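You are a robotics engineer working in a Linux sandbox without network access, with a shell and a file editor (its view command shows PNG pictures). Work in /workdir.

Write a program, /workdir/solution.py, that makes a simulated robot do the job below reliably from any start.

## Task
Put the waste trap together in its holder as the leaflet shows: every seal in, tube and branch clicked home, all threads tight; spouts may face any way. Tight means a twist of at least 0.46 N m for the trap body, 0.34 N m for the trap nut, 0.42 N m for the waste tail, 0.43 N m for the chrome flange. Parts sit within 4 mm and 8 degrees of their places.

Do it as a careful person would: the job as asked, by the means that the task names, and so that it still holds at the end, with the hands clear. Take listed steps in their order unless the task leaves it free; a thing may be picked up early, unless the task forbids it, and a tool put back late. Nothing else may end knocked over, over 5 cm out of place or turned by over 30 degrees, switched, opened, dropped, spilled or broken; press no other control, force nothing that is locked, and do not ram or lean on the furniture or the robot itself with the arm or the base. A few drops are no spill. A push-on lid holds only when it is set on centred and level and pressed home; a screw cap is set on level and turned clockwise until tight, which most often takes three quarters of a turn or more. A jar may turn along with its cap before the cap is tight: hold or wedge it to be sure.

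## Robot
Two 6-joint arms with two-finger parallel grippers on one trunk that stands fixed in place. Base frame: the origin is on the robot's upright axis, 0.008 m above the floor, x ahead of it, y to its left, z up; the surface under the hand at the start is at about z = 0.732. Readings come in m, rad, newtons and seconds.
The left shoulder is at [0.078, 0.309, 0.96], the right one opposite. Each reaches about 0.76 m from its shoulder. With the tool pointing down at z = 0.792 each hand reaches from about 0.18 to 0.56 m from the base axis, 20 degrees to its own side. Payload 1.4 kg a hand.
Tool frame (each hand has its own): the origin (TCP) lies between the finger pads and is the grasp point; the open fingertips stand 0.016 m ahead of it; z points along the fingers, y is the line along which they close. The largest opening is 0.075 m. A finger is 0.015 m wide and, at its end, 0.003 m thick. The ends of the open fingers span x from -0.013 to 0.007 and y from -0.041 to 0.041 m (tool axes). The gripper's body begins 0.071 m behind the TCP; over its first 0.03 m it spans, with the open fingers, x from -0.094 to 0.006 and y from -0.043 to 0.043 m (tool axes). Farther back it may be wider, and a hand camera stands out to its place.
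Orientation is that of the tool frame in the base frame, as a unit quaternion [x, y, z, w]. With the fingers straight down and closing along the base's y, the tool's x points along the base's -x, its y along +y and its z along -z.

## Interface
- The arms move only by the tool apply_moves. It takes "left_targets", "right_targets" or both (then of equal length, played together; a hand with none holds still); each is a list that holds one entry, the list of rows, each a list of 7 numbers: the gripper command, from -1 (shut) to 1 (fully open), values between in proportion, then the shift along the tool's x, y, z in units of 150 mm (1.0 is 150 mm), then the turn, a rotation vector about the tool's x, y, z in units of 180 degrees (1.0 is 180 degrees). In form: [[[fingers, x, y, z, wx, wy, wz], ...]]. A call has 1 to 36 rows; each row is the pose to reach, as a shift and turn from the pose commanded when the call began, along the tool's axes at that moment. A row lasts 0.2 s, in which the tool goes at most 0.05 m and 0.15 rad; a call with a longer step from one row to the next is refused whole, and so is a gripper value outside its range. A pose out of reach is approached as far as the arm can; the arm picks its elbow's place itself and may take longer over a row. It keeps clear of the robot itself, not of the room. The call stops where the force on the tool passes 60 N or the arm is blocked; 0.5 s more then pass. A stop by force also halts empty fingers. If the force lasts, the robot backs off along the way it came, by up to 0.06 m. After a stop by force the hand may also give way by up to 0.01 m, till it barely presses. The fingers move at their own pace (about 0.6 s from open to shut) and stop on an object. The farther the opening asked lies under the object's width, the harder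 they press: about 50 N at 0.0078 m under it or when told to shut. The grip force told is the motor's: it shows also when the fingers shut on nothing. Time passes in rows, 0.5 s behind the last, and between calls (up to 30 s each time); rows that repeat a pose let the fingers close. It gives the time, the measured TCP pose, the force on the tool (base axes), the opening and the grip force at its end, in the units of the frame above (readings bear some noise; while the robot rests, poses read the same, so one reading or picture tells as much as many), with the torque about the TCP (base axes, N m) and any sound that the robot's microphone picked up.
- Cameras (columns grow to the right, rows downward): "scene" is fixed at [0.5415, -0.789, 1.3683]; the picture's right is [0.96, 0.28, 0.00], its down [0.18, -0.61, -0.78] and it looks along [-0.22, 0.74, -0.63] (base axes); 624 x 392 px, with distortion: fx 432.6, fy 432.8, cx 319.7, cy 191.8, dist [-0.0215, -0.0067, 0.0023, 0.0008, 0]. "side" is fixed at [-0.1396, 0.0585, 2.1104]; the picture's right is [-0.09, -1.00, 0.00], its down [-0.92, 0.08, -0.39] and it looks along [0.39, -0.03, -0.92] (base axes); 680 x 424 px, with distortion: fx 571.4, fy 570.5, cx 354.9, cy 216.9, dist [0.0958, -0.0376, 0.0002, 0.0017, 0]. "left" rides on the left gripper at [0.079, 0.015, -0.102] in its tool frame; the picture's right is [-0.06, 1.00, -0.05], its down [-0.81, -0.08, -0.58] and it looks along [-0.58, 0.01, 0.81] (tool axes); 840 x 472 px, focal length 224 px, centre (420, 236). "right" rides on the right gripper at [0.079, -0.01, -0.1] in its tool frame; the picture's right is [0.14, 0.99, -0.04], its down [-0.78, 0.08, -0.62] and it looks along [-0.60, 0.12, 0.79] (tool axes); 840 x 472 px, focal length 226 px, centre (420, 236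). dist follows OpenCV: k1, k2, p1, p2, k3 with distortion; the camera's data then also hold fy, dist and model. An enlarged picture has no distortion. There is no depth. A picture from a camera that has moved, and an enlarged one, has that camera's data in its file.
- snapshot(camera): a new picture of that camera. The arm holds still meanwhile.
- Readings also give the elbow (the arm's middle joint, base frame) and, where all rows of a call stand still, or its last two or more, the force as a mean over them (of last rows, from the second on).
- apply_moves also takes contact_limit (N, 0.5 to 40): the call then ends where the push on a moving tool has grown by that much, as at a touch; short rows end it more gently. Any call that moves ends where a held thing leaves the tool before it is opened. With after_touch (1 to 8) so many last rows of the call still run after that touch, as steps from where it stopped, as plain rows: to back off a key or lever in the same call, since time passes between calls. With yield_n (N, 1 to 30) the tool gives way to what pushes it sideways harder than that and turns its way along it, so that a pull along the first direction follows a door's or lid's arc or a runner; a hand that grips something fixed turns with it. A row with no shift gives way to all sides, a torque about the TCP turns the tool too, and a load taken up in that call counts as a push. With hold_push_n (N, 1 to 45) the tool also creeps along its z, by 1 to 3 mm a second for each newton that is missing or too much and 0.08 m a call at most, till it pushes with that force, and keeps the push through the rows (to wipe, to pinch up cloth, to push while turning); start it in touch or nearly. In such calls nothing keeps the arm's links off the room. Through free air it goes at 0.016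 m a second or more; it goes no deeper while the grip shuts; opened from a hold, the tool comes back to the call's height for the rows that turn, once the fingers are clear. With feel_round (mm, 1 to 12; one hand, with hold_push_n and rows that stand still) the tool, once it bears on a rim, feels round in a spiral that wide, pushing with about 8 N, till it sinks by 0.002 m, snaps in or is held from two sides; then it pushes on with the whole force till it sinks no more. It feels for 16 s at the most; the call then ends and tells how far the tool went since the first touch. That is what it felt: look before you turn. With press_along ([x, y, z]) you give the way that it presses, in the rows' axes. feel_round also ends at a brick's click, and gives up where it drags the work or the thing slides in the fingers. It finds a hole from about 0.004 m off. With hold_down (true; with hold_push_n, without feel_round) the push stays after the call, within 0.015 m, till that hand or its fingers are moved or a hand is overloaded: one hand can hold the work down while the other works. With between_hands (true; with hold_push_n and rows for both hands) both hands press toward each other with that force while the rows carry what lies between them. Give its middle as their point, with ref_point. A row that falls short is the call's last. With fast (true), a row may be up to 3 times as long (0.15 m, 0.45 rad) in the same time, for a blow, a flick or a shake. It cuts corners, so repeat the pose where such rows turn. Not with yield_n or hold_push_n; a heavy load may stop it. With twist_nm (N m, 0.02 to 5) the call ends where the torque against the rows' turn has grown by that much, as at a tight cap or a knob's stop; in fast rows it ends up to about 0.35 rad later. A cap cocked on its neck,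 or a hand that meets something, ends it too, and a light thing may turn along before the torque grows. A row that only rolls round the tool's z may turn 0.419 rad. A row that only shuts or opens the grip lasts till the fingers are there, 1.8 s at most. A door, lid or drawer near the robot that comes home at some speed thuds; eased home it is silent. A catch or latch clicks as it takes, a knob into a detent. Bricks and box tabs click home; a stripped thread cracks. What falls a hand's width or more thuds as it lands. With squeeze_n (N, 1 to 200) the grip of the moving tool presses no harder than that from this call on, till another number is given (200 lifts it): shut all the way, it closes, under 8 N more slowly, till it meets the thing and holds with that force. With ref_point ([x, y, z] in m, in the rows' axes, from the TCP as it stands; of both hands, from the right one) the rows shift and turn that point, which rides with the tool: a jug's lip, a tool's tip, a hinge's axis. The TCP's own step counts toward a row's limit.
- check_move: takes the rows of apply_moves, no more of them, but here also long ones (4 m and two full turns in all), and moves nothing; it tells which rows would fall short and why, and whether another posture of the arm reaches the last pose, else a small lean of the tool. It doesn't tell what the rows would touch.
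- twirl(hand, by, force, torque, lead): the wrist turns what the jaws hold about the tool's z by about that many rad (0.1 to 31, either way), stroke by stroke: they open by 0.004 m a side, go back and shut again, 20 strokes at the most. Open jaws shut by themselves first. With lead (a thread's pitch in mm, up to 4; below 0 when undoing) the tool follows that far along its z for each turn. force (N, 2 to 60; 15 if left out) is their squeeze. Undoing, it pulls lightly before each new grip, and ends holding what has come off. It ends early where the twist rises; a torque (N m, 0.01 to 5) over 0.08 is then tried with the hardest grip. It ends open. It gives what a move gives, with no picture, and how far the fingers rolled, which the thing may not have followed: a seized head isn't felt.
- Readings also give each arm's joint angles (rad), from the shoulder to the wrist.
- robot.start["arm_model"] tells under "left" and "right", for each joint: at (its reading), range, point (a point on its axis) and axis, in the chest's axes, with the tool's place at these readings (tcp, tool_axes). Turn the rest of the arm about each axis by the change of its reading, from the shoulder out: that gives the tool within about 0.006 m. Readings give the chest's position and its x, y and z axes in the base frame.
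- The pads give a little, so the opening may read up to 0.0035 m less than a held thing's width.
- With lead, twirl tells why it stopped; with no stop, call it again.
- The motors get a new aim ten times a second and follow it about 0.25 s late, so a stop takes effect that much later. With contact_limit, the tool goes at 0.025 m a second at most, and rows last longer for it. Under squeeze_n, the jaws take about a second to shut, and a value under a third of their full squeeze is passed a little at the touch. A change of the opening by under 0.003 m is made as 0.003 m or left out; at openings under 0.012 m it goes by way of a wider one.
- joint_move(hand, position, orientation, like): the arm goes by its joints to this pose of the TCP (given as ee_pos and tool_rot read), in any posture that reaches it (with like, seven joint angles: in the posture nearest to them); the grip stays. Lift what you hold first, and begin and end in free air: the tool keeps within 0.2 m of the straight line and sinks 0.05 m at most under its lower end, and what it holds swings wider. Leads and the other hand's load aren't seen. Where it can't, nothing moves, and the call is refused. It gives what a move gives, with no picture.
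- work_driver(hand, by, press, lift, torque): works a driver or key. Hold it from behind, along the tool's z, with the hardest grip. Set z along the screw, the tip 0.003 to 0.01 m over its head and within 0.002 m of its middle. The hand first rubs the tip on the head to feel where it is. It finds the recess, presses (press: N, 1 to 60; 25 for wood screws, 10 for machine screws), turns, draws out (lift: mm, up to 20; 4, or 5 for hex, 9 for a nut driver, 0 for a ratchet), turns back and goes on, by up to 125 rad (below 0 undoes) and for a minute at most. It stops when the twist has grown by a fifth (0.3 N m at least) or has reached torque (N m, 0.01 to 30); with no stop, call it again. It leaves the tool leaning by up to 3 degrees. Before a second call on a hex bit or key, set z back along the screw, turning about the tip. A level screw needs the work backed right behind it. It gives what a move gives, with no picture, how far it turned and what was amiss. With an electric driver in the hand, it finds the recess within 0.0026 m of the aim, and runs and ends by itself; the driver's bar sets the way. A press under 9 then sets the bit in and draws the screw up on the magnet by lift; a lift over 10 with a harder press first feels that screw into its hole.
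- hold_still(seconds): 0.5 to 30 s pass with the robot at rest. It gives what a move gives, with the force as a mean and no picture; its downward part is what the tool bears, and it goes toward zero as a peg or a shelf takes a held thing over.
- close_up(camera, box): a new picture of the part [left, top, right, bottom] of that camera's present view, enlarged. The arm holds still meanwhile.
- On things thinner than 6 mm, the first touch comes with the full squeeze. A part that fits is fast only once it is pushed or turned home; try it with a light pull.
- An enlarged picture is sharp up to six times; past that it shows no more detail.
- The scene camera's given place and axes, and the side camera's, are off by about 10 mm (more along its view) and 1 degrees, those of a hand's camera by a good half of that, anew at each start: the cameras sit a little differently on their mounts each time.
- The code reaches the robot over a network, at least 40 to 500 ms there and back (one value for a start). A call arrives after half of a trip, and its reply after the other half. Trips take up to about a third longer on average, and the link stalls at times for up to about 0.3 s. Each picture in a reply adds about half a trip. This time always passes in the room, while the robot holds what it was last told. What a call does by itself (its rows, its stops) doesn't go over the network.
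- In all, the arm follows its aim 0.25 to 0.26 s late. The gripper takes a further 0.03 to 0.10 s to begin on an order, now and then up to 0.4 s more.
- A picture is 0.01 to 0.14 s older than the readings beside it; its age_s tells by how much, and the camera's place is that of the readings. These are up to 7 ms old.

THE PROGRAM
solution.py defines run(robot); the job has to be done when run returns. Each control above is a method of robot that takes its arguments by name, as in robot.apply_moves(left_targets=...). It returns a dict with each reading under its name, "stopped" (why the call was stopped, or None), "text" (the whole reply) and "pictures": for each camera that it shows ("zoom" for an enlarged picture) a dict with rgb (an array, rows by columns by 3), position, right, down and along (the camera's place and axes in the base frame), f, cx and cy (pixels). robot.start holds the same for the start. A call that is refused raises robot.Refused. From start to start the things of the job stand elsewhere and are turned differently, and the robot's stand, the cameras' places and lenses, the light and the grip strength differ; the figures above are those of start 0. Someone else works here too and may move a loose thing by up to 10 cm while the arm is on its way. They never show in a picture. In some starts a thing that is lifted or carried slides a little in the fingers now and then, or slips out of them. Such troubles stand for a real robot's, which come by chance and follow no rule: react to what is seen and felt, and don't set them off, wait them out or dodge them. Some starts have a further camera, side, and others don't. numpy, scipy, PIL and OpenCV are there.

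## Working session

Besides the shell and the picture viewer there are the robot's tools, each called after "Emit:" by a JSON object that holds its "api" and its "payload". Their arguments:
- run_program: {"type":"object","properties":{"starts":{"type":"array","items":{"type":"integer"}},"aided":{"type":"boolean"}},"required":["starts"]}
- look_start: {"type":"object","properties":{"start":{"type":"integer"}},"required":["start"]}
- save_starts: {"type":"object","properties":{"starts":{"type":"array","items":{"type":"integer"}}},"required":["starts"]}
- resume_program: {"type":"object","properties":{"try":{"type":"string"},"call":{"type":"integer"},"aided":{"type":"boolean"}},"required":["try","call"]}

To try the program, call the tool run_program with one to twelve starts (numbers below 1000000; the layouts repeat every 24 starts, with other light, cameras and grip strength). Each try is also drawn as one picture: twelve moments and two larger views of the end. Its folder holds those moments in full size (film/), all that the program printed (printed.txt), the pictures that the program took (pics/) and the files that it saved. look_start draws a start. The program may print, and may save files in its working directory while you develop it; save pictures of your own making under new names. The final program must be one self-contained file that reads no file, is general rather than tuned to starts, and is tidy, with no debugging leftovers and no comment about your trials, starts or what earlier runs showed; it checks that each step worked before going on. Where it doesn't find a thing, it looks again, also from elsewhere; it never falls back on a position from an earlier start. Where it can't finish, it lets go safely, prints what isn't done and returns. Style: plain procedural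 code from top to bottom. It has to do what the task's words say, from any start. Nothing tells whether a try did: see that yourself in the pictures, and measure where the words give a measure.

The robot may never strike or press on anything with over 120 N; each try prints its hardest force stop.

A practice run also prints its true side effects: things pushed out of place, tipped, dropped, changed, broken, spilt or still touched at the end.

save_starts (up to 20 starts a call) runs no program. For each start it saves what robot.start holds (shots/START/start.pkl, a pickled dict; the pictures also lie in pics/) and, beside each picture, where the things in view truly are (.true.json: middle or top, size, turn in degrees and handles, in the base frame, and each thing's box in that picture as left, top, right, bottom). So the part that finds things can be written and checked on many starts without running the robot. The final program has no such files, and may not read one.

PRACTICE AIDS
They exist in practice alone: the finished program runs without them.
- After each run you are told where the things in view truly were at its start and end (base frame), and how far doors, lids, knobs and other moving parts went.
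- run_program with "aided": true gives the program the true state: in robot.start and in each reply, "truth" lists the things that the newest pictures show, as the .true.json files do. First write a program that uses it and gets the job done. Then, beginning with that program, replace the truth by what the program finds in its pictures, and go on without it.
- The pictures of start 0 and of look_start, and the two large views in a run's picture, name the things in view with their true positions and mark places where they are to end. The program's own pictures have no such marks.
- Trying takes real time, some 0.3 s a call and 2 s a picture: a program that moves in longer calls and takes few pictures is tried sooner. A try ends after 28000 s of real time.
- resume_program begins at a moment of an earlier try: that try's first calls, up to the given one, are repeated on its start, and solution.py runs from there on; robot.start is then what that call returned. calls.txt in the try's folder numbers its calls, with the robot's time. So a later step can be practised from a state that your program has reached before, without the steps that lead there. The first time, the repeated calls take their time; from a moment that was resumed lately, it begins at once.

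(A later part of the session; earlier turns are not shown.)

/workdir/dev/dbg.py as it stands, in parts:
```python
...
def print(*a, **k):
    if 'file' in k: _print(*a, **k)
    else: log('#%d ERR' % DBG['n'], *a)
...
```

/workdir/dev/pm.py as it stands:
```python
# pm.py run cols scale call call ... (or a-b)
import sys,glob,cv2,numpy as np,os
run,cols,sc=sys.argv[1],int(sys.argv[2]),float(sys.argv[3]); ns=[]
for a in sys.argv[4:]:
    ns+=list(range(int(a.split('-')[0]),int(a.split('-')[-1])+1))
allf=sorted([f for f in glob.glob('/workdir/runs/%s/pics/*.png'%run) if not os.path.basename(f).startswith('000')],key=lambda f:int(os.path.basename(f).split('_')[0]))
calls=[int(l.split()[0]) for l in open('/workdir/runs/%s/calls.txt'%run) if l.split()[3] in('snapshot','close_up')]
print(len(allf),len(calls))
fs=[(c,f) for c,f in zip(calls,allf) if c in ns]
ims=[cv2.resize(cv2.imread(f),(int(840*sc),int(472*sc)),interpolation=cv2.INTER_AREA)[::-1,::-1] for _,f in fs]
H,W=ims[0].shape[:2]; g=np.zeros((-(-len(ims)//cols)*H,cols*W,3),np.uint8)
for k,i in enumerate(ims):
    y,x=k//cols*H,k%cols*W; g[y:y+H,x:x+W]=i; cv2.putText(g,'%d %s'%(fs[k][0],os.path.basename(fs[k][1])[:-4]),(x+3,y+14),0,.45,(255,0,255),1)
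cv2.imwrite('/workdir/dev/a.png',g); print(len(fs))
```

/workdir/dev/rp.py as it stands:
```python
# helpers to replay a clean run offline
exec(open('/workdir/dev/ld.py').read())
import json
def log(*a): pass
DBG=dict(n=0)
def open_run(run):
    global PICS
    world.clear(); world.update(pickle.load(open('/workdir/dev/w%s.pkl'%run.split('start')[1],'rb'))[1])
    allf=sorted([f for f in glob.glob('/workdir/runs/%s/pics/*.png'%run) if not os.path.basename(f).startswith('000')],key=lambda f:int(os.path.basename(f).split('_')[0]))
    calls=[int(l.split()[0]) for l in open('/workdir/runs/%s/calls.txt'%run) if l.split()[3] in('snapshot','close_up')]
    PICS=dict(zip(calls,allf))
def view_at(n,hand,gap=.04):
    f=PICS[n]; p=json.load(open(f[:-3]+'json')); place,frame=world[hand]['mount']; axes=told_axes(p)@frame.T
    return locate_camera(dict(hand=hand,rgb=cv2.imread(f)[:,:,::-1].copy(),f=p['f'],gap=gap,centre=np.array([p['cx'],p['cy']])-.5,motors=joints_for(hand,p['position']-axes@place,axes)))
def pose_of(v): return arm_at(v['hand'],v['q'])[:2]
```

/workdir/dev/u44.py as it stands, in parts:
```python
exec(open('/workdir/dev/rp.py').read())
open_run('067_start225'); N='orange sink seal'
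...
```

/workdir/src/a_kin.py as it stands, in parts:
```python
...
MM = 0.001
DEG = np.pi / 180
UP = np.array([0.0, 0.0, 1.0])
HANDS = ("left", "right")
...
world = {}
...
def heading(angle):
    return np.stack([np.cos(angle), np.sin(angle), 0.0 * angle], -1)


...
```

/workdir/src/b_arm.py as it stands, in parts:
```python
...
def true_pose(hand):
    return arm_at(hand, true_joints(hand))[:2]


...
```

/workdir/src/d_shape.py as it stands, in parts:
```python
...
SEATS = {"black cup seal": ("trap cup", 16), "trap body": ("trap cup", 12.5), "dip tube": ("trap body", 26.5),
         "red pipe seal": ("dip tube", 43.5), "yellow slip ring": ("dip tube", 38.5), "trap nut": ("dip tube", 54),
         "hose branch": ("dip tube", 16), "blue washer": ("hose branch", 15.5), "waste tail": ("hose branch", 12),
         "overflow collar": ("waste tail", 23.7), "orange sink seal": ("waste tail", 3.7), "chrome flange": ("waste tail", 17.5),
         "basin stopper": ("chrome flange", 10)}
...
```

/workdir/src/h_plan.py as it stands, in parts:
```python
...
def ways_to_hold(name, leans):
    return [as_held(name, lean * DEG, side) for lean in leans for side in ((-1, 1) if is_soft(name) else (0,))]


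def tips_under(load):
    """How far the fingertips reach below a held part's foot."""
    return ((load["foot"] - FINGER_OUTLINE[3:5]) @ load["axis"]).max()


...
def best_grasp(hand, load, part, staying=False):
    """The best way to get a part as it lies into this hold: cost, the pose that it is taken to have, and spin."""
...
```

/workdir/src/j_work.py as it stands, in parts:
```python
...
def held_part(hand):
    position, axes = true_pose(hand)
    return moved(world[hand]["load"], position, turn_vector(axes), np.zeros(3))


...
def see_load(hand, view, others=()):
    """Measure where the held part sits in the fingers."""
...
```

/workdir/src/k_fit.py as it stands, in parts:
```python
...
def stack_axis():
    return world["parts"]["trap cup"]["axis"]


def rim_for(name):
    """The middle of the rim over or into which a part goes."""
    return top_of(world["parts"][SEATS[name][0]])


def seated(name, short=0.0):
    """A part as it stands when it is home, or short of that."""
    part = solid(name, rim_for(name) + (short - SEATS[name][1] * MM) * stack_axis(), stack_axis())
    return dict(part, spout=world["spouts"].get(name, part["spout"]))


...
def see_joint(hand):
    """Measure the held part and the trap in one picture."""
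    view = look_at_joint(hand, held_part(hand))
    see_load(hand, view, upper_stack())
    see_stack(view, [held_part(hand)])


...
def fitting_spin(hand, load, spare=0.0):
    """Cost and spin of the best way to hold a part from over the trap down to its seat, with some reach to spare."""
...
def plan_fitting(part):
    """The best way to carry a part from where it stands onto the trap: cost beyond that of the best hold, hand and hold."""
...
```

```bash
cd /workdir && cat src/b_arm.py
```

```text
# ---------------------------------------------------------------- readings and motion

JOINT_STIFFNESS = np.array([80.0, 80.0, 80.0, 10.0, 10.0, 10.0])  # N m per rad by which the command leads a joint
JOINT_LAG = np.array([0.22, 0.78, 0.66, 0.44, 0.4, 0.42]) * DEG  # how far friction holds a joint back
JOINT_DROOP = np.array([0, 0.18, 0.2, 0, 0, 0]) * DEG
JOINT_PLAY = np.array([0.17, 0, 0, 0, 0, 0]) * DEG  # how far a link that gravity does not load trails its motor
JOINT_SAG = (0.5, 1.9, 2.1)  # degrees per metre of lever, for shoulder, elbow and wrist
FINE_JOINTS = [1, 3, 4]  # the joints that take small steps well
WIND_UP = 0.05  # the gears give by this share of the command's lead


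def call(control, **arguments):
    reply = getattr(world["robot"], control)(**arguments)
    if "time_s" in reply:
        world["reply"] = reply
    sounds = "".join(line for line in reply["text"].splitlines() if line.startswith("heard"))
    world.update(heard=world["heard"] + sounds, popped=world["popped"] or "pop" in sounds)
    return reply


def clicked():
    return "snap" in world["heard"] or "click" in world["heard"]


def reading(hand, name):
    return np.array(world["reply"][f"{hand}_{name}"], float)


def read_joints(hand):
    return joints_for(hand, reading(hand, "ee_pos"), Rotation.from_quat(reading(hand, "tool_rot")).as_matrix())


def trailing(hand):
    """How far the links are behind their motors."""
    return world[hand]["play"] + WIND_UP * (world[hand]["aim"] - read_joints(hand))


def joint_errors(hand, q, fit):
    """What the true joint angles have beyond the motors' readings: zero offsets and sag."""
    _, axes, (root, elbow, wrist, knuckle) = arm_at(hand, q)
    out, weight = heading(q[0]), knuckle + 0.06 * axes[:, 2]
    levers = np.array([0.0, (0.6 * elbow + 0.6 * wrist + weight - 2.2 * root) @ out,
                       (0.5 * wrist + weight - 1.5 * elbow) @ out, (weight - wrist) @ out, 0.0, 0.0])
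    return DEG * (fit[:6] + levers * np.array([0.0, *fit[12:15], 0.0, 0.0]))


def true_joints(hand):
    q = read_joints(hand) - trailing(hand)
    return q + joint_errors(hand, q, world[hand]["fit"])


def true_pose(hand):
    return arm_at(hand, true_joints(hand))[:2]


def motor_joints(hand, q):
    fit = world[hand]["fit"]
    return q - joint_errors(hand, q - joint_errors(hand, q, fit), fit)


def command(hand, waypoints, gap=None, grip=None, speed=1.0, rest=0, retries=2, **options):
    """Lead the commanded joints through the waypoints, and return why the motion was stopped, if it was.

    The fingers go to the opening grip before the arm moves, or to the opening gap on the way.
    A row that falls short ends its call; the rest of the way is then tried anew.
    """
    state = world[hand]
    state["gap"] = next(opening for opening in (grip, gap, state["gap"]) if opening is not None)
    line = [state["aim"]] * (1 if grip is None else 2)
    for q in waypoints:
        q = np.clip(q + max(JOINT_LOW[2] - q[2], 0) * np.array([0, -0.5, 1, -0.5, 0, 0]), JOINT_LOW, JOINT_HIGH)
        positions, axes, _ = arm_at(hand, np.linspace(line[-1], q, 9))
        shift = np.linalg.norm(np.diff(positions, axis=0), axis=1).max()
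        swing = np.linalg.norm(turn_vector(axes[1:] @ axes[:-1].transpose(0, 2, 1)), axis=1).max()
        steps = max(1, int(np.ceil(8 * max(shift / 0.045, swing / 0.14) / speed)))
        line += list(np.linspace(line[-1], q, steps + 1)[1:])
    line = line[1:] + [line[-1]] * rest
    for first in range(0, len(line), 36):
        chunk = np.array(line[first:first + 36])
        origin, frame, _ = arm_at(hand, state["aim"])
        positions, axes, _ = arm_at(hand, chunk)
        rows = np.c_[np.full(len(chunk), 2 * state["gap"] / FULL_GAP - 1), (positions - origin) @ frame / 0.15,
                     turn_vector(frame.T @ axes) / np.pi]
        reply = call("apply_moves", **{f"{hand}_targets": [rows.tolist()]}, **options)
        for aim in chunk:
            lead = state["lead"] + aim - state["aim"]
            state.update(aim=aim, lead=np.clip(lead, -JOINT_LAG, JOINT_LAG))
            state["play"] = np.clip(state["play"] + lead - state["lead"], -JOINT_PLAY, JOINT_PLAY)
        for each in HANDS if reply["stopped"] else ():
            world[each].update(aim=read_joints(each), lead=0.0, stopped=True)
        check_hold(hand)
        if reply["stopped"] or "leant on" in reply["text"]:
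            return reply["stopped"] or "the arm leant on something"
        short = re.search(r"out of reach.*?row (\d+)", reply["text"])
        if short:
            renew_command(hand)
            left = line[first + int(short[1]):len(line) - rest]
            if not left:
                break
            return command(hand, left, rest=rest, retries=retries - 1, **options) if retries else "out of reach"
    return None


def renew_command(hand):
    """After a stop the commanded pose is only roughly known. In free air, set it to the pose that is read."""
    world[hand].update(aim=read_joints(hand), lead=0.0, stopped=False)
    try:
        call("joint_move", hand=hand, position=reading(hand, "ee_pos").tolist(), orientation=reading(hand, "tool_rot").tolist(),
             like=reading(hand, "joint angles").tolist())
    except world["robot"].Refused:
        world[hand]["stopped"] = True


def work_point(hand, q):
    """Where the held part's foot is, or else the spot between the fingertips."""
    position, axes, _ = arm_at(hand, q)
    return position + axes @ (world[hand]["load"]["foot"] if world[hand]["load"] else PINCH)


def jacobian(hand, q):
    """How the work point moves with each joint."""
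    return (work_point(hand, q + 1e-5 * np.eye(6)) - work_point(hand, q)).T / 1e-5


def fine_step(hand, q, shift, joints=FINE_JOINTS):
    """The turns of some joints that shift the work point; two joints see to the level part of the shift only."""
    step = np.zeros(6)
    step[joints] = np.linalg.lstsq(jacobian(hand, q)[:len(joints), joints], shift[:len(joints)], rcond=0.1)[0]
    return step


def without_jerks(hand, waypoints):
    """Swing and elbow jerk when they are asked for a small step: leave such steps to shoulder and wrist."""
    path, now = np.array(waypoints), true_joints(hand)
    for joint in np.eye(6)[[0, 2]]:
        spared = (path - now) * joint
        other = path - spared + [fine_step(hand, q, jacobian(hand, q) @ step) for q, step in zip(path, spared)]
        askew = np.linalg.norm(arm_at(hand, other)[1][..., 2] - arm_at(hand, path)[1][..., 2], axis=1).max()
        if askew < 1.5 * DEG and np.abs(work_point(hand, other) - work_point(hand, path)).max() < 0.5 * MM:
            path = other
    return path


def effort(hand, q, push, twist):
    """The lead with which the joints press down with a push (N) and turn clockwise with a twist (N m).

    The push is aimed a little outward, because the arm draws back as the work gives.
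    """
    upright = turn_vector(arm_at(hand, q + 1e-5 * np.eye(6))[1] @ arm_at(hand, q)[1].T)[:, 2] / 1e-5
    force = 0.05 * max(push - 10, 0) * heading(q[0]) - push * UP
    return (force @ jacobian(hand, q) - twist * upright) / JOINT_STIFFNESS


def droop(hand, q):
    """How far the joints come to rest beyond their command, under their own weight and that of what the hand carries."""
    return JOINT_DROOP + effort(hand, q, (world[hand]["load"] or {}).get("weight", 0), 0)


def go(hand, waypoints, push=0.0, twist=0.0, **options):
    """Move through true joint angles, leading each joint by what its friction holds back."""
    path, last = [], read_joints(hand) - trailing(hand)
    way = np.clip((world[hand]["aim"] - last + droop(hand, last)) / (JOINT_LAG + JOINT_PLAY), -1, 1)
    for q, force, torque, _ in zip(without_jerks(hand, waypoints), *np.broadcast_arrays(push, twist, range(len(waypoints)))):
        motors = motor_joints(hand, q)
        way, last = np.clip(way + (motors - last) / (0.12 * DEG), -1, 1), motors
        path.append(motors + (JOINT_LAG + JOINT_PLAY) * way - droop(hand, q) + effort(hand, q, force, torque))
    return command(hand, path, **options)


def miss(hand, q):
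    """The way from the work point to where the true joint angles q would have it."""
    return work_point(hand, q) - work_point(hand, true_joints(hand))


def is_at(hand, q, sideways, upward):
    way = miss(hand, q)
    return np.hypot(*way[:2]) < sideways * MM and abs(way[2]) < upward * MM


def settle(hand, q, sideways=1.2, upward=1.6, tries=4):
    """Correct the command until the work point is within so many millimetres of where the joint angles q have it."""
    if not is_at(hand, q, 7, 9):
        go(hand, [q], speed=0.3)
    for _ in range(tries):
        if is_at(hand, q, sideways, upward):
            break
        joints = FINE_JOINTS[1:] if is_at(hand, q, np.inf, upward) else FINE_JOINTS
        step = np.clip(fine_step(hand, true_joints(hand), miss(hand, q), joints), -1.5 * DEG, 1.5 * DEG)
        lead = world[hand]["aim"] - read_joints(hand) + droop(hand, q)
        slack = np.clip(JOINT_LAG - lead * np.sign(step), 0, None) * np.sign(step)
        start = world[hand]["aim"] + slack * np.clip(np.abs(step) / (0.12 * DEG), 0, 1)
        if command(hand, [start + share * step for share in (0.4, 0.9)]):
            break


def rise(hand, height, **options):
    position, axes = true_pose(hand)
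    for _ in range(3):
        start = true_pose(hand)[0]
        if not go(hand, [joints_for(hand, start + share * (position + height * UP - start), axes)
                         for share in (0.15, 0.5, 0.85, 1)], **options):
            break


def wake(robot):
    world.clear()
    world.update(robot=robot, reply=robot.start, heard="", popped=False, tipped=False, fitted=["trap cup"], missing=set(),
                 missed=[], refuted=[], spouts={})
    world["washer on bar"] = True
    for hand in HANDS:
        model, picture = robot.start["arm_model"][hand], robot.start["pictures"][hand]
        axes = Rotation.from_matrix(np.transpose(model["tool_axes"])).as_matrix()
        position = np.add(model["tcp"], robot.start["chest position"])
        world[hand] = dict(aim=read_joints(hand), lead=0.0, play=0.0, gap=FULL_GAP, load=None, stopped=False,
                           fit=np.r_[np.zeros(12), JOINT_SAG], lens=picture,
                           mount=(axes.T @ (picture["position"] - position), axes.T @ told_axes(picture)))


# ---------------------------------------------------------------- cameras

def told_axes(picture):
    return Rotation.from_matrix(np.transpose([picture["right"], picture["down"], picture["along"]])).as_matrix()


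def camera_on(hand, q, fit):
    """Place and axes of a hand's camera at true joint angles."""
    position, axes, _ = arm_at(hand, q)
    place, frame = world[hand]["mount"]
    axes = axes @ turn(fit[9:12] * DEG)
    return position + axes @ (place + fit[6:9] * MM), axes @ frame


def locate_camera(view, fit=None):
    hand, q = view["hand"], view["motors"]
    fit = world[hand]["fit"] if fit is None else fit
    view["q"] = q + joint_errors(hand, q, fit)
    view["place"], view["axes"] = camera_on(hand, view["q"], fit)
    return view


def project(view, points):
    """Array coordinates (column, row) of points in a view."""
    seen = (points - view["place"]) @ view["axes"]
    return view["f"] * seen[..., :2] / np.maximum(seen[..., 2:], 1e-6) + view["centre"]


def look(hand, around=None):
    """A picture of the hand's camera, enlarged on the points given."""
    if around is None:
        picture = call("snapshot", camera=hand)["pictures"][hand]
    else:
        lens = world[hand]["lens"]
        size = np.array(lens["rgb"].shape[1::-1])
        wide = locate_camera(dict(hand=hand, motors=read_joints(hand), f=lens["f"], centre=size / 2))
        pixels = np.clip(project(wide, np.reshape(around, (-1, 3))), 0, size)
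        half = size / 2 * np.clip((np.ptp(pixels, axis=0) / size).max(), 1 / 6, 0.95)
        middle = np.clip((pixels.min(0) + pixels.max(0)) / 2, half, size - half)
        box = [int(round(v)) for v in (*(middle - half), *(middle + half))]
        picture = call("close_up", camera=hand, box=box)["pictures"]["zoom"]
    place, frame = world[hand]["mount"]
    axes = told_axes(picture) @ frame.T
    return locate_camera(dict(hand=hand, rgb=picture["rgb"], f=picture["f"], gap=float(reading(hand, "finger_gap")),
                              centre=np.array([picture["cx"], picture["cy"]]) - 0.5,
                              motors=joints_for(hand, picture["position"] - axes @ place, axes) - trailing(hand)))
```

Emit:
{"api": "save_starts", "payload": {"starts": [241,245]}}

```text
shots/241: start.pkl, pics/000_scene.true.json, pics/000_right.true.json, pics/000_left.true.json, pics/000_side.true.json
shots/245: start.pkl, pics/000_scene.true.json, pics/000_right.true.json, pics/000_left.true.json, pics/000_side.true.json
```

```bash
cd /workdir && (timeout 400 python3 dev/u33.py 079_start241 > /tmp/o241 2>&1 & timeout 400 python3 dev/u33.py 079_start245 > /tmp/o245 2>&1; wait); cat /tmp/o241 /tmp/o245; nproc; cat src/i_survey.py src/d_shape.py
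```

```text
left True
right True
{'trap nut': [0.577, -0.224, 0.735], 'waste tail': [0.544, 0.289, 0.733], 'chrome flange': [0.343, -0.352, 0.737], 'blue washer': [0.499, -0.391, 0.743], 'trap cup': [0.577, -0.077, 0.733], 'overflow collar': [0.589, -0.428, 0.733], 'hose branch': [0.402, -0.137, 0.737], 'trap body': [0.387, -0.005, 0.737], 'red pipe seal': [0.571, 0.157, 0.743], 'orange sink seal': [0.475, 0.167, 0.743], 'yellow slip ring': [0.415, -0.284, 0.745], 'black cup seal': [0.466, 0.068, 0.743], 'basin stopper': [0.661, 0.266, 0.733], 'dip tube': [0.748, 0.076, 0.749]}
left True
right True
{'orange sink seal': [0.403, 0.302, 0.747], 'chrome flange': [0.442, -0.215, 0.739], 'waste tail': [0.648, 0.254, 0.739], 'trap nut': [0.433, 0.071, 0.741], 'yellow slip ring': [0.501, 0.317, 0.749], 'red pipe seal': [0.468, -0.145, 0.747], 'trap cup': [0.568, 0.098, 0.739], 'hose branch': [0.501, 0.446, 0.739], 'blue washer': [0.579, -0.221, 0.747], 'overflow collar': [0.673, -0.19, 0.739], 'trap body': [0.588, -0.056, 0.739], 'black cup seal': [0.418, 0.202, 0.747], 'basin stopper': [0.586, 0.448, 0.739], 'dip tube': [0.595, 0.288, 0.755]}
2


# ---------------------------------------------------------------- the survey

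def survey():
    """Look over the board with both hands, calibrate the arms from these pictures, and find the parts."""
    views = []
    for hand in HANDS:
        go(hand, [park_joints(hand)], gap=0.05)
    for hand in HANDS:
        mounted = False
        for pose in SURVEY_POSES:
            go(hand, [survey_joints(hand, pose)], rest=2)
            views.append(look(hand))
            if not mounted:
                fingers = finger_edges(hand, true_joints(hand), 0.085)[0]
                mounted = calibrate_mount(look(hand, np.r_[fingers, fingers + 0.02 * true_pose(hand)[1][:, 2]]))
        go(hand, [park_joints(hand)])
        balance_colours(hand, views)
    calibrate([locate_camera(view) for view in views])
    find_board(views)
    find_parts(views)
    board = world["board"]
    for hand in HANDS:
        for far in (0.11, -0.09):
            spot, taken = board["centre"] + board["axes"] @ [far, 0.32 * SIDE[hand], 0], []
            for _ in range(2):
                taken += view_from_above(hand, spot, taken)
            views += taken
    calibrate(views)
    find_board(views)
    find_parts(views)
    for name in [name for name in SECTIONS if name not in world["parts"]]:
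        world["parts"].update({name: part for part in find_again(name, views, world["board"]["area"] + [[-0.04], [0.04]])})
    if "trap cup" not in world["parts"]:
        search("trap cup")
    return views  # dev


def trust_in(guess, views):
    """A guess counts less if few views show it, if it may be the leaflet or the board's edge, or if it has proved wrong before."""
    refuted = sum(np.linalg.norm(middle_of(guess) - middle_of(wrong)) < (20 if is_lying(guess) else 6) * MM
                  and guess["axis"] @ wrong["axis"] > 0.95 for wrong in world["refuted"])
    far, aside, _ = (middle_of(guess) - world["board"]["centre"]) @ world["board"]["axes"]
    at_leaflet = far > BOARD_HALF[0] - 0.02 * is_lying(guess) and abs(aside) < 0.23
    at_edge = is_lying(guess) and beyond_board(middle_of(guess)) > 0
    return (0, 0.35, 0.85, 1)[len(best_views(views, guess, 3))] * 0.7 ** (refuted + int(at_leaflet) + int(at_edge))


def find_again(name, views, area):
    """Find a part that has been moved or has fallen, whichever way up it is now."""
    others = [part for other, part in world["parts"].items() if other != name]
    feet = [(name, board_height() + raised) for raised in (0, -BOARD_STEP, BAR_HEIGHT)[:2 + (name in RINGS)]]
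    guesses = standing_guesses(feet, views, area)
    if name not in EITHER_WAY_UP:
        guesses += [dict(guess, score=0.9 * guess["score"]) for guess in standing_guesses(feet[:1], views, area, flipped=True)]
    if name not in RINGS or all(guess["score"] < 0.3 for guess in guesses):
        guesses += [dict(guess, score=0.9 * guess["score"]) for guess in lying_guesses(name, views, area, others)]
    guesses = [dict(guess, score=guess["score"] * trust_in(guess, views)) for guess in guesses]
    log('  guesses', [(r1(g['foot'], 1e3, 0), r1(g['axis']), round(float(g['score']), 2)) for g in sorted(guesses, key=lambda g: -g['score'])[:4]])
    return [with_spout(part, views) for part in share_out(guesses, others) if part["score"] > 0.2]


def hover_over_trap(hand, name, spare=0.0):
    """Bring an empty hand over the place of a part on the trap, if it gets there with some reach to spare."""
    (cost, spin), load = min(((fitting_spin(hand, load, spare), load) for load in ways_to_hold(name, range(20, 61, 10))),
                             key=lambda option: option[0][0] + option[1]["lean"])
    if cost < np.inf:
        take_turn(hand)
        travel(hand, joints_holding(hand, load, rim_for(name) + 0.04 * UP, spin), FULL_GAP, rest=1)
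    return cost < np.inf


def check_trap(name):
    """Look with one hand, then with the other, whether a part is on the trap."""
    for hand in HANDS:
        if hover_over_trap(hand, name):
            if is_on_trap(hand, name):
                return True
            del world["parts"][name]
    return False


def search(name):
    """Look for a part, first round its last known place, then all over the board."""
    board, last = world["board"], world["parts"].pop(name, None)
    spots = [board["centre"] + board["axes"] @ [far, aside, 0] for aside in (-0.3, -0.15, 0.15, 0.3) for far in (-0.08, 0.09)]
    if last and name in SEATS and over_trap(last) and check_trap(name):
        return
    if last:
        spots = [np.r_[last["foot"][:2], board_height()], *sorted(spots, key=lambda spot: np.linalg.norm(spot - last["foot"]))]
    found = []
    for spot in spots:
        hand, views = nearest_hand(spot), []
        for _ in range(3):
            views += view_from_above(hand, spot, views)
        dbg_views(views)
        found += find_again(name, views, np.array([spot[:2] - 0.15, spot[:2] + 0.15])) if views else []
        if any(part["score"] > 0.38 or name in RINGS for part in found):
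            break
    if not found:
        raise RuntimeError(f"the {name} is nowhere to be seen")
    world["parts"][name] = max(found, key=lambda part: part["score"])
    world["missing"].discard(name)


def doubt(name):
    """Give up the place at which a part was thought to be."""
    world["missing"].add(name)
    world["refuted"].append(world["parts"][name])


# ---------------------------------------------------------------- the parts

def ring(inner, outer, height):
    return [(inner, 0), (outer, 0), (outer, height), (inner, height)]


# Half sections of the parts, (radius, height) in mm.
SECTIONS = {
    "trap cup": [(0, 18), (29.5, 18), (29.5, 36.2), (25.1, 36.2), (25.1, 51), (24.05, 52), (21.5, 52), (21.5, 19), (0, 19)],
    "black cup seal": ring(26.2, 29.5, 4),
    "trap body": [(26.2, 0), (29.5, 0), (29.5, 14), (27.5, 14), (27.5, 45), (22.5, 50), (20.55, 50), (20.55, 64), (19.45, 65),
                  (17.45, 65), (16.4, 64), (16.4, 30)],
    "dip tube": [(13.05, 0), (15, 0), (16, 1), (16, 69), (15, 70), (13.05, 70)],
    "red pipe seal": ring(17, 20, 5),
    "yellow slip ring": ring(17, 20, 4),
    "trap nut": [(21.7, 0), (25.5, 0), (25.5, 22), (23.5, 24), (16.55, 24), (16.55, 20.8), (21.7, 20.8)],
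    "hose branch": [(16.6, 0), (20.5, 0), (20.5, 37), (25.5, 37), (25.5, 40), (20.6, 40), (20.6, 54.8), (19.45, 56), (14.4, 56),
                    (14.4, 20)],
    "blue washer": ring(21.65, 25.5, 4),
    "waste tail": [(21.7, 0), (25.5, 0), (25.5, 18), (19.5, 18), (19.5, 41), (18.5, 42), (17.45, 42), (16.4, 41), (16.4, 14),
                   (21.7, 14)],
    "overflow collar": ring(20.3, 25.5, 20),
    "orange sink seal": ring(20.55, 27, 6),
    "chrome flange": [(12.85, 0), (15.8, 0), (15.8, 20), (29, 20), (29, 26.5), (27.4, 28), (16, 28), (12.85, 24.9)],
    "basin stopper": [(0, 0), (11.4, 0), (11.4, 9.8), (19, 9.8), (19, 12.8), (16.5, 14.9), (7.5, 14.9), (7.5, 25.9),
                      (5.9, 27.5), (0, 27.5)],
}

# Spouts: height of the centre line, radius, reach from the part's axis.
SPOUTS = {"trap body": (30 * MM, 14 * MM, 52 * MM), "hose branch": (20 * MM, 10 * MM, 48 * MM),
          "overflow collar": (10 * MM, 7.5 * MM, 45 * MM)}
# The tilts, in degrees, at which parts come to rest when they topple, where that is not flat on their sides.
TOPPLED = {"chrome flange": (56, 90), "basin stopper": (52, 131), "waste tail": (90, 104), "hose branch": (82,)}
WEIGHTS = {"chrome flange": 1.1}  # in N, where a part is heavy enough to draw the arm down
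# The thin rings are laid out on wooden bars.
RINGS = ("black cup seal", "red pipe seal", "yellow slip ring", "blue washer", "orange sink seal")
BAR_HEIGHT = 8 * MM
# Tints (see tint) and their spreads; the parts not listed are white.
WHITE = (0, -0.03, 5.3), (0.15, 0.18, 0.55)
GREY = (0, 0, 4.9), (0.15, 0.18, 0.42)
TINTS = {"black cup seal": ((-0.1, -0.16, 3.7), (0.36, 0.3, 0.55)), "basin stopper": ((-0.02, -0.06, 3.7), (0.36, 0.3, 0.55)),
         "dip tube": GREY, "overflow collar": GREY,
         "chrome flange": ((0, -0.05, 5.1), (0.22, 0.28, 0.9)), "red pipe seal": ((1.0, -0.3, 4.3), (0.33, 0.6, 0.6)),
         "orange sink seal": ((0.5, -0.9, 5.05), (0.17, 0.7, 0.5)), "yellow slip ring": ((0.06, -0.8, 5.35), (0.13, 0.45, 0.5)),
         "blue washer": ((-0.65, 0.5, 4.8), (0.4, 0.25, 0.6)), "paper": ((0, -0.05, 5.45), (0.15, 0.18, 0.35)),
         "board": ((-0.7, -0.4, 4.6), (0.25, 0.3, 0.7))}
BOARD_HALF, BOARD_STEP, BOARD_COLOUR = np.array([0.1725, 0.38]), 10 * MM, np.array([70, 120, 85])
# In the leaflet's order: the part over or into whose rim each one goes, and how far under that rim its foot ends, in mm.
SEATS = {"black cup seal": ("trap cup", 16), "trap body": ("trap cup", 12.5), "dip tube": ("trap body", 26.5),
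         "red pipe seal": ("dip tube", 43.5), "yellow slip ring": ("dip tube", 38.5), "trap nut": ("dip tube", 54),
         "hose branch": ("dip tube", 16), "blue washer": ("hose branch", 15.5), "waste tail": ("hose branch", 12),
         "overflow collar": ("waste tail", 23.7), "orange sink seal": ("waste tail", 3.7), "chrome flange": ("waste tail", 17.5),
         "basin stopper": ("chrome flange", 10)}
# The radius, in mm, at which each part meets that rim.
BORES = {"black cup seal": 26.2, "trap body": 26.2, "dip tube": 16, "red pipe seal": 17, "yellow slip ring": 17, "trap nut": 16.5,
         "hose branch": 16.6, "blue washer": 21.6, "waste tail": 21.6, "overflow collar": 20.3, "orange sink seal": 20.6,
         "chrome flange": 15.8, "basin stopper": 11.4}
GOES_INSIDE = ("dip tube", "chrome flange", "basin stopper")
CLICKS = ("dip tube", "hose branch")
TIGHT = {"trap body": 0.46, "trap nut": 0.34, "waste tail": 0.42, "chrome flange": 0.43}
THREAD_LENGTH, THREAD_TURN = 6.5 * MM, 910 * DEG
MOUTHS = {"trap nut": 20.8 * MM}  # height of the edge that meets the rim, where this is not the foot
```

```bash
cd /workdir && cat > dev/u50.py <<'E'
exec(open('/workdir/dev/rp.py').read())
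def r1(v, k=1, d=1): return np.round(np.asarray(v) * k, d).tolist()
def rel(n): return ''
def true_joints(hand): return V['q']
def look_at_joint(hand,part): return V
N='red pipe seal'
run,first,last=sys.argv[1],int(sys.argv[2]),int(sys.argv[3])
open_run(run)
for n in list(SEATS)[:list(SEATS).index(N)]: world['parts'][n]=seated(n); world['fitted'].append(n)
world['spouts']['trap body']=heading(float(sys.argv[4])*DEG); world['parts']['trap body']=seated('trap body')
cost,hand,load=plan_fitting(world['parts'][N]); print(cost,hand,load['lean']/DEG,load['side'])
for h in HANDS:
    print(h,[(int(round(l['lean']/DEG)),l['side'],r1(fitting_spin(h,l,8*MM)[0]),r1(best_grasp(h,l,world['parts'][N])[0])) for l in ways_to_hold(N,range(10,61,10))])
world['parts'].pop(N)
world[hand]['load']=load
def show(n):
    p=held_part(hand); l=world[hand]['load']; pos,ax=true_pose(hand)
    low=l['side']*ax[:,1]; fw=np.cross(ax[:,1],UP); o=(p['foot']-rim_for(N))
    print(n,'load',r1(l['foot']-load['foot'],1e3),r1(l['axis']-load['axis'],1/DEG),'off low/fw/up',r1([o@low,o@fw,o[2]],1e3),'tilt',r1([p['axis']@low,p['axis']@fw],1/DEG),'rim',r1(rim_for(N),1e3),r1(stack_axis()[:2],1/DEG),'tips',r1(tips_under(l),1e3))
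V=view_at(first,hand,.002); see_load(hand,V); show(first)
for n in sorted(PICS):
    if first<n<=last:
        V=view_at(n,hand,.002)
        try: see_joint(hand)
        except RuntimeError as e: print(e)
        show(n)
E
(timeout 300 python3 dev/u50.py 079_start241 248 301 150 > /tmp/o241 2>&1 & timeout 300 python3 dev/u50.py 079_start245 215 257 0 > /tmp/o245 2>&1; wait); cat /tmp/o241 /tmp/o245; python3 dev/pm.py 079_start241 3 0.66 248 250 256 261 271 273
```

```text
3.9618434844217965 right 50.0 1
left [(10, -1, inf, 2.3), (10, 1, inf, 2.3), (20, -1, inf, 2.1), (20, 1, inf, 1.8), (30, -1, inf, 2.1), (30, 1, inf, 1.8), (40, -1, inf, 2.3), (40, 1, inf, 2.7), (50, -1, 0.3, 3.8), (50, 1, 0.3, 3.9), (60, -1, 0.0, inf), (60, 1, 0.0, inf)]
right [(10, -1, inf, inf), (10, 1, inf, inf), (20, -1, inf, inf), (20, 1, inf, inf), (30, -1, 1.0, inf), (30, 1, 1.0, inf), (40, -1, 0.0, inf), (40, 1, 0.0, inf), (50, -1, 0.0, 3.4), (50, 1, 0.0, 3.3), (60, -1, 0.0, inf), (60, 1, 0.0, inf)]
248 load [-0.1, -1.2, -1.9] [-1.8, -4.6, 2.6] off low/fw/up [170.8, 151.4, -103.8] tilt [-4.6, 4.4] rim [577.3, -77.2, 881.0] [0.0, 0.0] tips 0.4
250 load [4.0, -3.9, -7.1] [-2.4, -3.8, 3.3] off low/fw/up [-5.3, -7.6, 25.3] tilt [-3.8, 2.1] rim [578.1, -79.4, 881.3] [0.7, 0.0] tips 0.5
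254 load [5.9, -5.2, -9.5] [-2.6, -3.2, 3.4] off low/fw/up [-1.2, -3.3, 5.4] tilt [-3.2, 1.4] rim [578.3, -78.8, 881.7] [1.1, 0.1] tips 0.5
256 load [5.1, -4.6, -8.3] [-2.5, -3.3, 3.4] off low/fw/up [0.1, -1.3, 5.4] tilt [-3.3, 1.2] rim [578.0, -78.5, 881.9] [1.1, 0.0] tips 0.4
261 load [4.5, -4.1, -7.4] [-2.5, -3.1, 3.4] off low/fw/up [0.8, 1.2, 3.3] tilt [-3.1, 1.5] rim [577.8, -78.6, 880.2] [1.3, 0.3] tips 0.4
266 load [5.6, -5.6, -8.9] [-2.6, -3.1, 3.4] off low/fw/up [-0.3, -0.3, 3.5] tilt [-3.1, 1.7] rim [577.2, -78.2, 879.7] [1.4, 0.3] tips 0.5
271 load [6.1, -6.2, -9.6] [-2.6, -3.4, 3.5] off low/fw/up [-0.8, -0.9, 3.7] tilt [-3.4, 1.8] rim [578.7, -77.0, 879.7] [1.9, 0.6] tips 0.5
273 load [5.2, -4.6, -8.7] [-2.6, -3.6, 3.5] off low/fw/up [0.9, 0.4, 3.2] tilt [-3.6, 1.6] rim [579.8, -77.7, 880.7] [1.9, 0.5] tips 0.5
279 load [4.9, -4.4, -8.0] [-2.6, -3.2, 3.4] off low/fw/up [0.9, 2.4, 6.1] tilt [-3.2, 1.3] rim [578.4, -78.2, 880.8] [1.4, 0.2] tips 0.4
284 load [4.3, -3.9, -6.9] [-2.6, -2.9, 3.4] off low/fw/up [0.6, 0.6, 6.3] tilt [-2.9, 1.8] rim [578.4, -78.4, 881.5] [1.1, 0.1] tips 0.3
289 load [3.6, -3.5, -5.9] [-2.6, -2.5, 3.4] off low/fw/up [1.8, 1.8, 2.7] tilt [-2.5, 2.1] rim [578.4, -78.0, 880.3] [1.4, 0.3] tips 0.4
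294 load [3.1, -3.2, -5.2] [-2.6, -2.9, 3.4] off low/fw/up [2.4, 2.6, 2.4] tilt [-2.9, 2.6] rim [577.9, -78.7, 880.0] [1.3, 0.2] tips 0.3
299 load [3.7, -3.5, -6.1] [-2.6, -3.3, 3.5] off low/fw/up [2.3, 1.7, 2.2] tilt [-3.3, 3.1] rim [577.8, -79.1, 879.7] [1.2, 0.2] tips 0.3
301 load [3.7, -3.6, -6.3] [-2.5, -3.0, 3.4] off low/fw/up [2.0, 1.2, 3.0] tilt [-3.0, 0.0] rim [581.5, -78.7, 881.6] [2.2, 0.3] tips 0.4
1.7677544609654605 left 35.0 1
left [(10, -1, inf, inf), (10, 1, inf, inf), (20, -1, inf, inf), (20, 1, inf, inf), (30, -1, 0.4, 3.3), (30, 1, 0.4, 2.2), (40, -1, 0.0, 1.7), (40, 1, 0.0, 1.6), (50, -1, 0.0, 1.5), (50, 1, 0.0, 1.7), (60, -1, 0.0, inf), (60, 1, 0.0, inf)]
right [(10, -1, inf, 1.6), (10, 1, inf, 1.7), (20, -1, inf, 1.6), (20, 1, inf, 1.7), (30, -1, inf, 1.7), (30, 1, inf, 1.8), (40, -1, inf, 1.9), (40, 1, inf, 1.8), (50, -1, 0.6, 2.3), (50, 1, 0.6, 2.1), (60, -1, 0.0, inf), (60, 1, 0.0, inf)]
215 load [-0.1, -0.5, 2.1] [2.2, -1.3, -1.5] off low/fw/up [-180.8, 195.0, -103.4] tilt [-1.3, -3.1] rim [568.0, 98.4, 887.0] [0.0, 0.0] tips -1.1
217 load [-0.9, -0.3, 3.7] [2.3, -0.8, -1.5] off low/fw/up [-0.6, 1.3, 22.2] tilt [-0.8, 0.7] rim [570.2, 99.3, 885.6] [0.3, 0.6] tips -1.8
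219 load [-0.6, -0.4, 3.2] [2.5, -0.4, -1.6] off low/fw/up [0.5, -0.6, 7.3] tilt [-0.4, -0.3] rim [569.9, 99.1, 885.0] [0.3, 0.6] tips -1.5
222 load [-0.0, -0.6, 2.7] [2.0, 0.1, -1.3] off low/fw/up [2.2, -1.1, -1.1] tilt [0.1, 0.8] rim [570.1, 99.4, 885.0] [0.6, 0.4] tips -1.2
224 load [0.1, -0.7, 2.4] [2.2, 0.3, -1.5] off low/fw/up [2.2, 1.0, -0.2] tilt [0.3, -0.0] rim [569.8, 99.8, 885.2] [0.6, 0.4] tips -0.9
226 load [0.1, -0.7, 2.5] [2.0, 0.2, -1.3] off low/fw/up [4.6, -1.0, -2.2] tilt [0.2, 0.6] rim [568.8, 93.3, 886.3] [0.6, -1.0] tips -1.0
233 load [0.5, -0.8, 2.0] [2.1, 0.6, -1.4] off low/fw/up [0.4, -0.9, -2.0] tilt [0.6, 0.8] rim [570.4, 95.6, 892.7] [0.6, -0.3] tips -0.7
238 load [0.3, -0.7, 2.5] [2.0, 0.5, -1.3] off low/fw/up [1.3, -0.8, -2.5] tilt [0.5, -0.2] rim [572.5, 97.9, 904.0] [0.4, -0.8] tips -1.0
244 load [0.0, -0.6, 2.8] [2.0, 0.3, -1.4] off low/fw/up [1.4, -0.5, -2.6] tilt [0.3, 0.5] rim [575.0, 101.9, 912.7] [1.8, 0.5] tips -1.2
246 load [0.1, -0.6, 2.6] [2.0, 0.3, -1.4] off low/fw/up [1.3, -0.7, -2.5] tilt [0.3, 0.1] rim [576.3, 103.0, 916.2] [1.3, 0.3] tips -1.1
250 load [0.1, -0.6, 2.7] [2.1, 0.3, -1.4] off low/fw/up [1.4, -0.6, -2.5] tilt [0.3, -0.2] rim [577.9, 103.9, 917.5] [0.9, -0.0] tips -1.2
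255 load [-0.0, -0.6, 2.9] [2.1, 0.2, -1.4] off low/fw/up [1.4, -0.4, -2.6] tilt [0.2, 0.1] rim [577.3, 105.8, 917.5] [1.0, -0.5] tips -1.3
257 load [-0.0, -0.6, 2.9] [2.0, 0.3, -1.4] off low/fw/up [1.4, -0.4, -2.6] tilt [0.3, 0.2] rim [575.1, 101.9, 917.9] [1.6, 0.9] tips -1.3
108 108
6
```

View /workdir/dev/a.png

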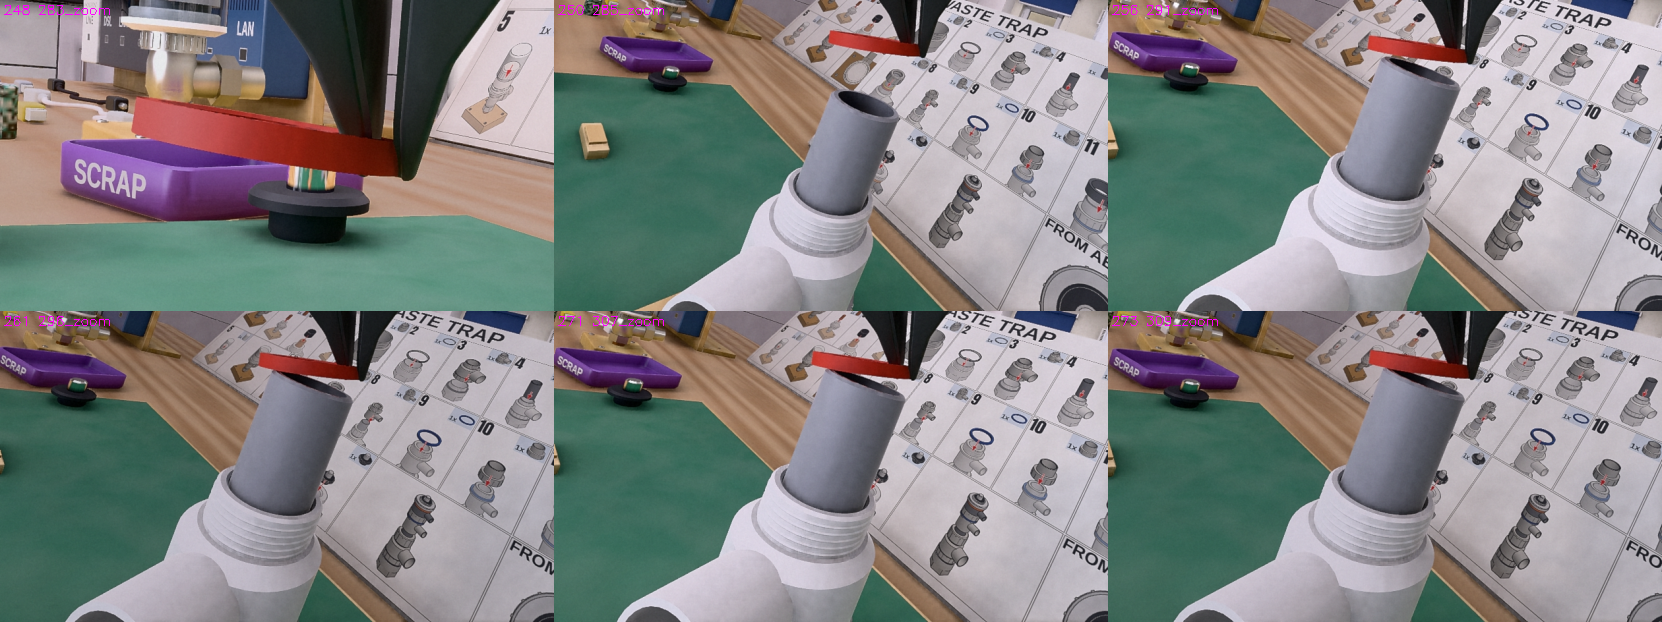

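```bash
cd /workdir && cat runs/079_start241/pics/283_zoom.json; echo; sed -n 1,140p src/e_fit.py
```

```text
{"position": [0.4883, 0.0464, 0.8101], "right": [-0.697, 0.7167, -0.0222], "down": [0.0725, 0.1013, 0.9922], "along": [0.7135, 0.6899, -0.1225], "f": 1338.6, "cx": 222.8, "cy": 203.1, "age_s": 0.035}


def section(name):
    return np.array(SECTIONS[name], float) * MM


def height_of(name):
    return section(name)[:, 1].max()


def radius_of(name):
    return section(name)[:, 0].max()


def solid(name, foot, axis=UP):
    return dict(name=name, foot=np.array(foot, float), axis=np.array(axis, float), spout=np.zeros(3))


def middle_of(part):
    return part["foot"] + part["axis"] * height_of(part["name"]) / 2


def top_of(part):
    return part["foot"] + part["axis"] * height_of(part["name"])


def extent(part):
    """The heights of a part's lowest and highest points."""
    radii, heights = section(part["name"]).T
    levels, spreads = part["foot"][2] + heights * part["axis"][2], radii * np.hypot(*part["axis"][:2])
    return (levels - spreads).min(), (levels + spreads).max()


def is_lying(part):
    return abs(part["axis"][2]) < 0.7


def turned_over(part):
    return dict(part, foot=top_of(part), axis=-part["axis"])


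def across_axes(axis):
    first = unit(np.cross(axis, [0.6, 0.8, 0.0] if abs(axis[2]) > 0.5 else UP))
    return first, np.cross(axis, first)


def box_around(part, margin):
    first, second = across_axes(part["axis"])
    angles = np.arange(8)[:, None] * np.pi / 4
    rim = (radius_of(part["name"]) + margin) * (np.cos(angles) * first + np.sin(angles) * second)
    return part["foot"] + np.r_[rim - margin * part["axis"], rim + (height_of(part["name"]) + margin) * part["axis"]]


def cylinders_of(part):
    """Cylinders (foot, axis, radius, length) that enclose a part and its spout."""
    shapes = [(part["foot"], part["axis"], radius_of(part["name"]), height_of(part["name"]))]
    if part["spout"].any():
        height, radius, reach = SPOUTS[part["name"]]
        shapes.append((part["foot"] + height * part["axis"] + 0.02 * part["spout"], part["spout"], radius, reach - 0.02))
    return shapes


def cylinder_distance(points, foot, axis, radius, length):
    offset = points - foot
    along = offset @ axis
    out = np.sqrt(np.maximum(np.einsum("...i,...i", offset, offset) - along ** 2, 0)) - radius
    beyond = np.abs(along - length / 2) - length / 2
    return np.hypot(np.maximum(out, 0), np.maximum(beyond, 0)) + np.minimum(np.maximum(out, beyond), 0)


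# ---------------------------------------------------------------- fitting a part's edges to a picture

def inside_part(part, points):
    filled = world.setdefault("filled", {})
    if part["name"] not in filled:
        corners = np.int32(np.round(section(part["name"]) / (0.1 * MM)))
        filled[part["name"]] = cv2.erode(cv2.fillPoly(np.zeros((800, 400), np.uint8), [corners + 2], 1), np.ones((5, 5))) > 0
    offset = points - part["foot"]
    height = offset @ part["axis"]
    radius = np.sqrt(np.maximum((offset ** 2).sum(-1) - height ** 2, 0))
    return filled[part["name"]][np.clip(height * 1e4 + 2.5, 0, 799).astype(int), np.clip(radius * 1e4 + 2.5, 5, 399).astype(int)]


def behind_hand(view, points):
    position, axes, _ = arm_at(view["hand"], view["q"])
    start = (points - position) @ axes
    way = (view["place"] - position) @ axes - start
    half = view["gap"] / 2
    pieces = [[(0, -side, 0, -half), (0, side, 0.35, half + 0.009), (1, 0, 0, 0.008), (0, 0, 1, 0.017), (-1, 0, 1, 0.019)]
              for side in (-1, 1)]
    pieces.append([(0, 0, 1, -0.055), (1, 0, 0, 0.014), (0, 1, 0, 0.07), (0, -1, 0, 0.07), (-1, 0, 0, 0.1)])
    hidden = np.zeros(len(points), bool)
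    for planes in map(np.array, pieces):
        slope = way @ planes[:, :3].T
        meet = (planes[:, 3] - start @ planes[:, :3].T) / np.where(np.abs(slope) < 1e-9, 1e-9, slope)
        hidden |= np.where(slope < 0, meet, 0).max(1) < np.where(slope >= 0, meet, 1).min(1)
    return hidden


def in_picture(view, points, border=3):
    pixels = project(view, points)
    return ((pixels > border) & (pixels < np.array(view["rgb"].shape[1::-1]) - 1 - border)).all(-1)


def visible_edges(part, view, others=(), spacing=1.5 * MM):
    """Points on the part's rims and flanks that the view can show, and the edges' directions there."""
    corners, axis = section(part["name"]), part["axis"]
    eye = view["place"] - part["foot"]
    toward = unit(eye - (eye @ axis) * axis)
    sideways, points, directions = np.cross(axis, toward), [], []
    for (radius, height), (next_radius, next_height) in zip(corners, np.roll(corners, -1, axis=0)):
        if radius > 0:
            angles = np.linspace(0, 2 * np.pi, int(2 * np.pi * radius / spacing), endpoint=False)[:, None]
            points.append(height * axis + radius * (np.cos(angles) * toward + np.sin(angles) * sideways))
            directions.append(np.cos(angles) * sideways - np.sin(angles) * toward)
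        if radius == next_radius > 0 and next_height - height > 2.5 * MM and eye @ toward > 1.5 * radius:
            heights = np.arange(height + spacing / 4, next_height, spacing / 2)[:, None]
            cos = radius / (eye @ toward)
            for side in (-1, 1):
                points.append(heights * axis + radius * (cos * toward + side * np.sqrt(1 - cos ** 2) * sideways))
                directions.append(axis + 0 * heights)
    points, directions = part["foot"] + np.concatenate(points), np.concatenate(directions)
    keep = in_picture(view, points) & ~behind_hand(view, points)
    points, directions = points[keep], directions[keep]
    lengths = np.r_[np.arange(0.5, 12, 0.7), np.arange(12, 90, 1.5)][:, None, None] * MM
    sight = points + lengths * unit(view["place"] - points)
    keep = ~np.any([inside_part(thing, sight).any(0) for thing in (part, *others)], axis=0)
    return points[keep], directions[keep]


def edge_normals(view, points, directions):
    along = unit(project(view, points + 0.1 * MM * directions) - project(view, points))
    return along[..., ::-1] * [1, -1]


def edge_tensor(rgb, blur):
    """Products of the colour gradients, (xx, xy, yy) per pixel, in units of the picture's grain."""
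    smooth = cv2.GaussianBlur(np.float32(rgb), (0, 0), blur)
    dx, dy = cv2.Scharr(smooth, -1, 1, 0) / 32, cv2.Scharr(smooth, -1, 0, 1) / 32
    tensor = np.stack([(dx * dx).sum(-1), (dx * dy).sum(-1), (dy * dy).sum(-1)], -1)
```

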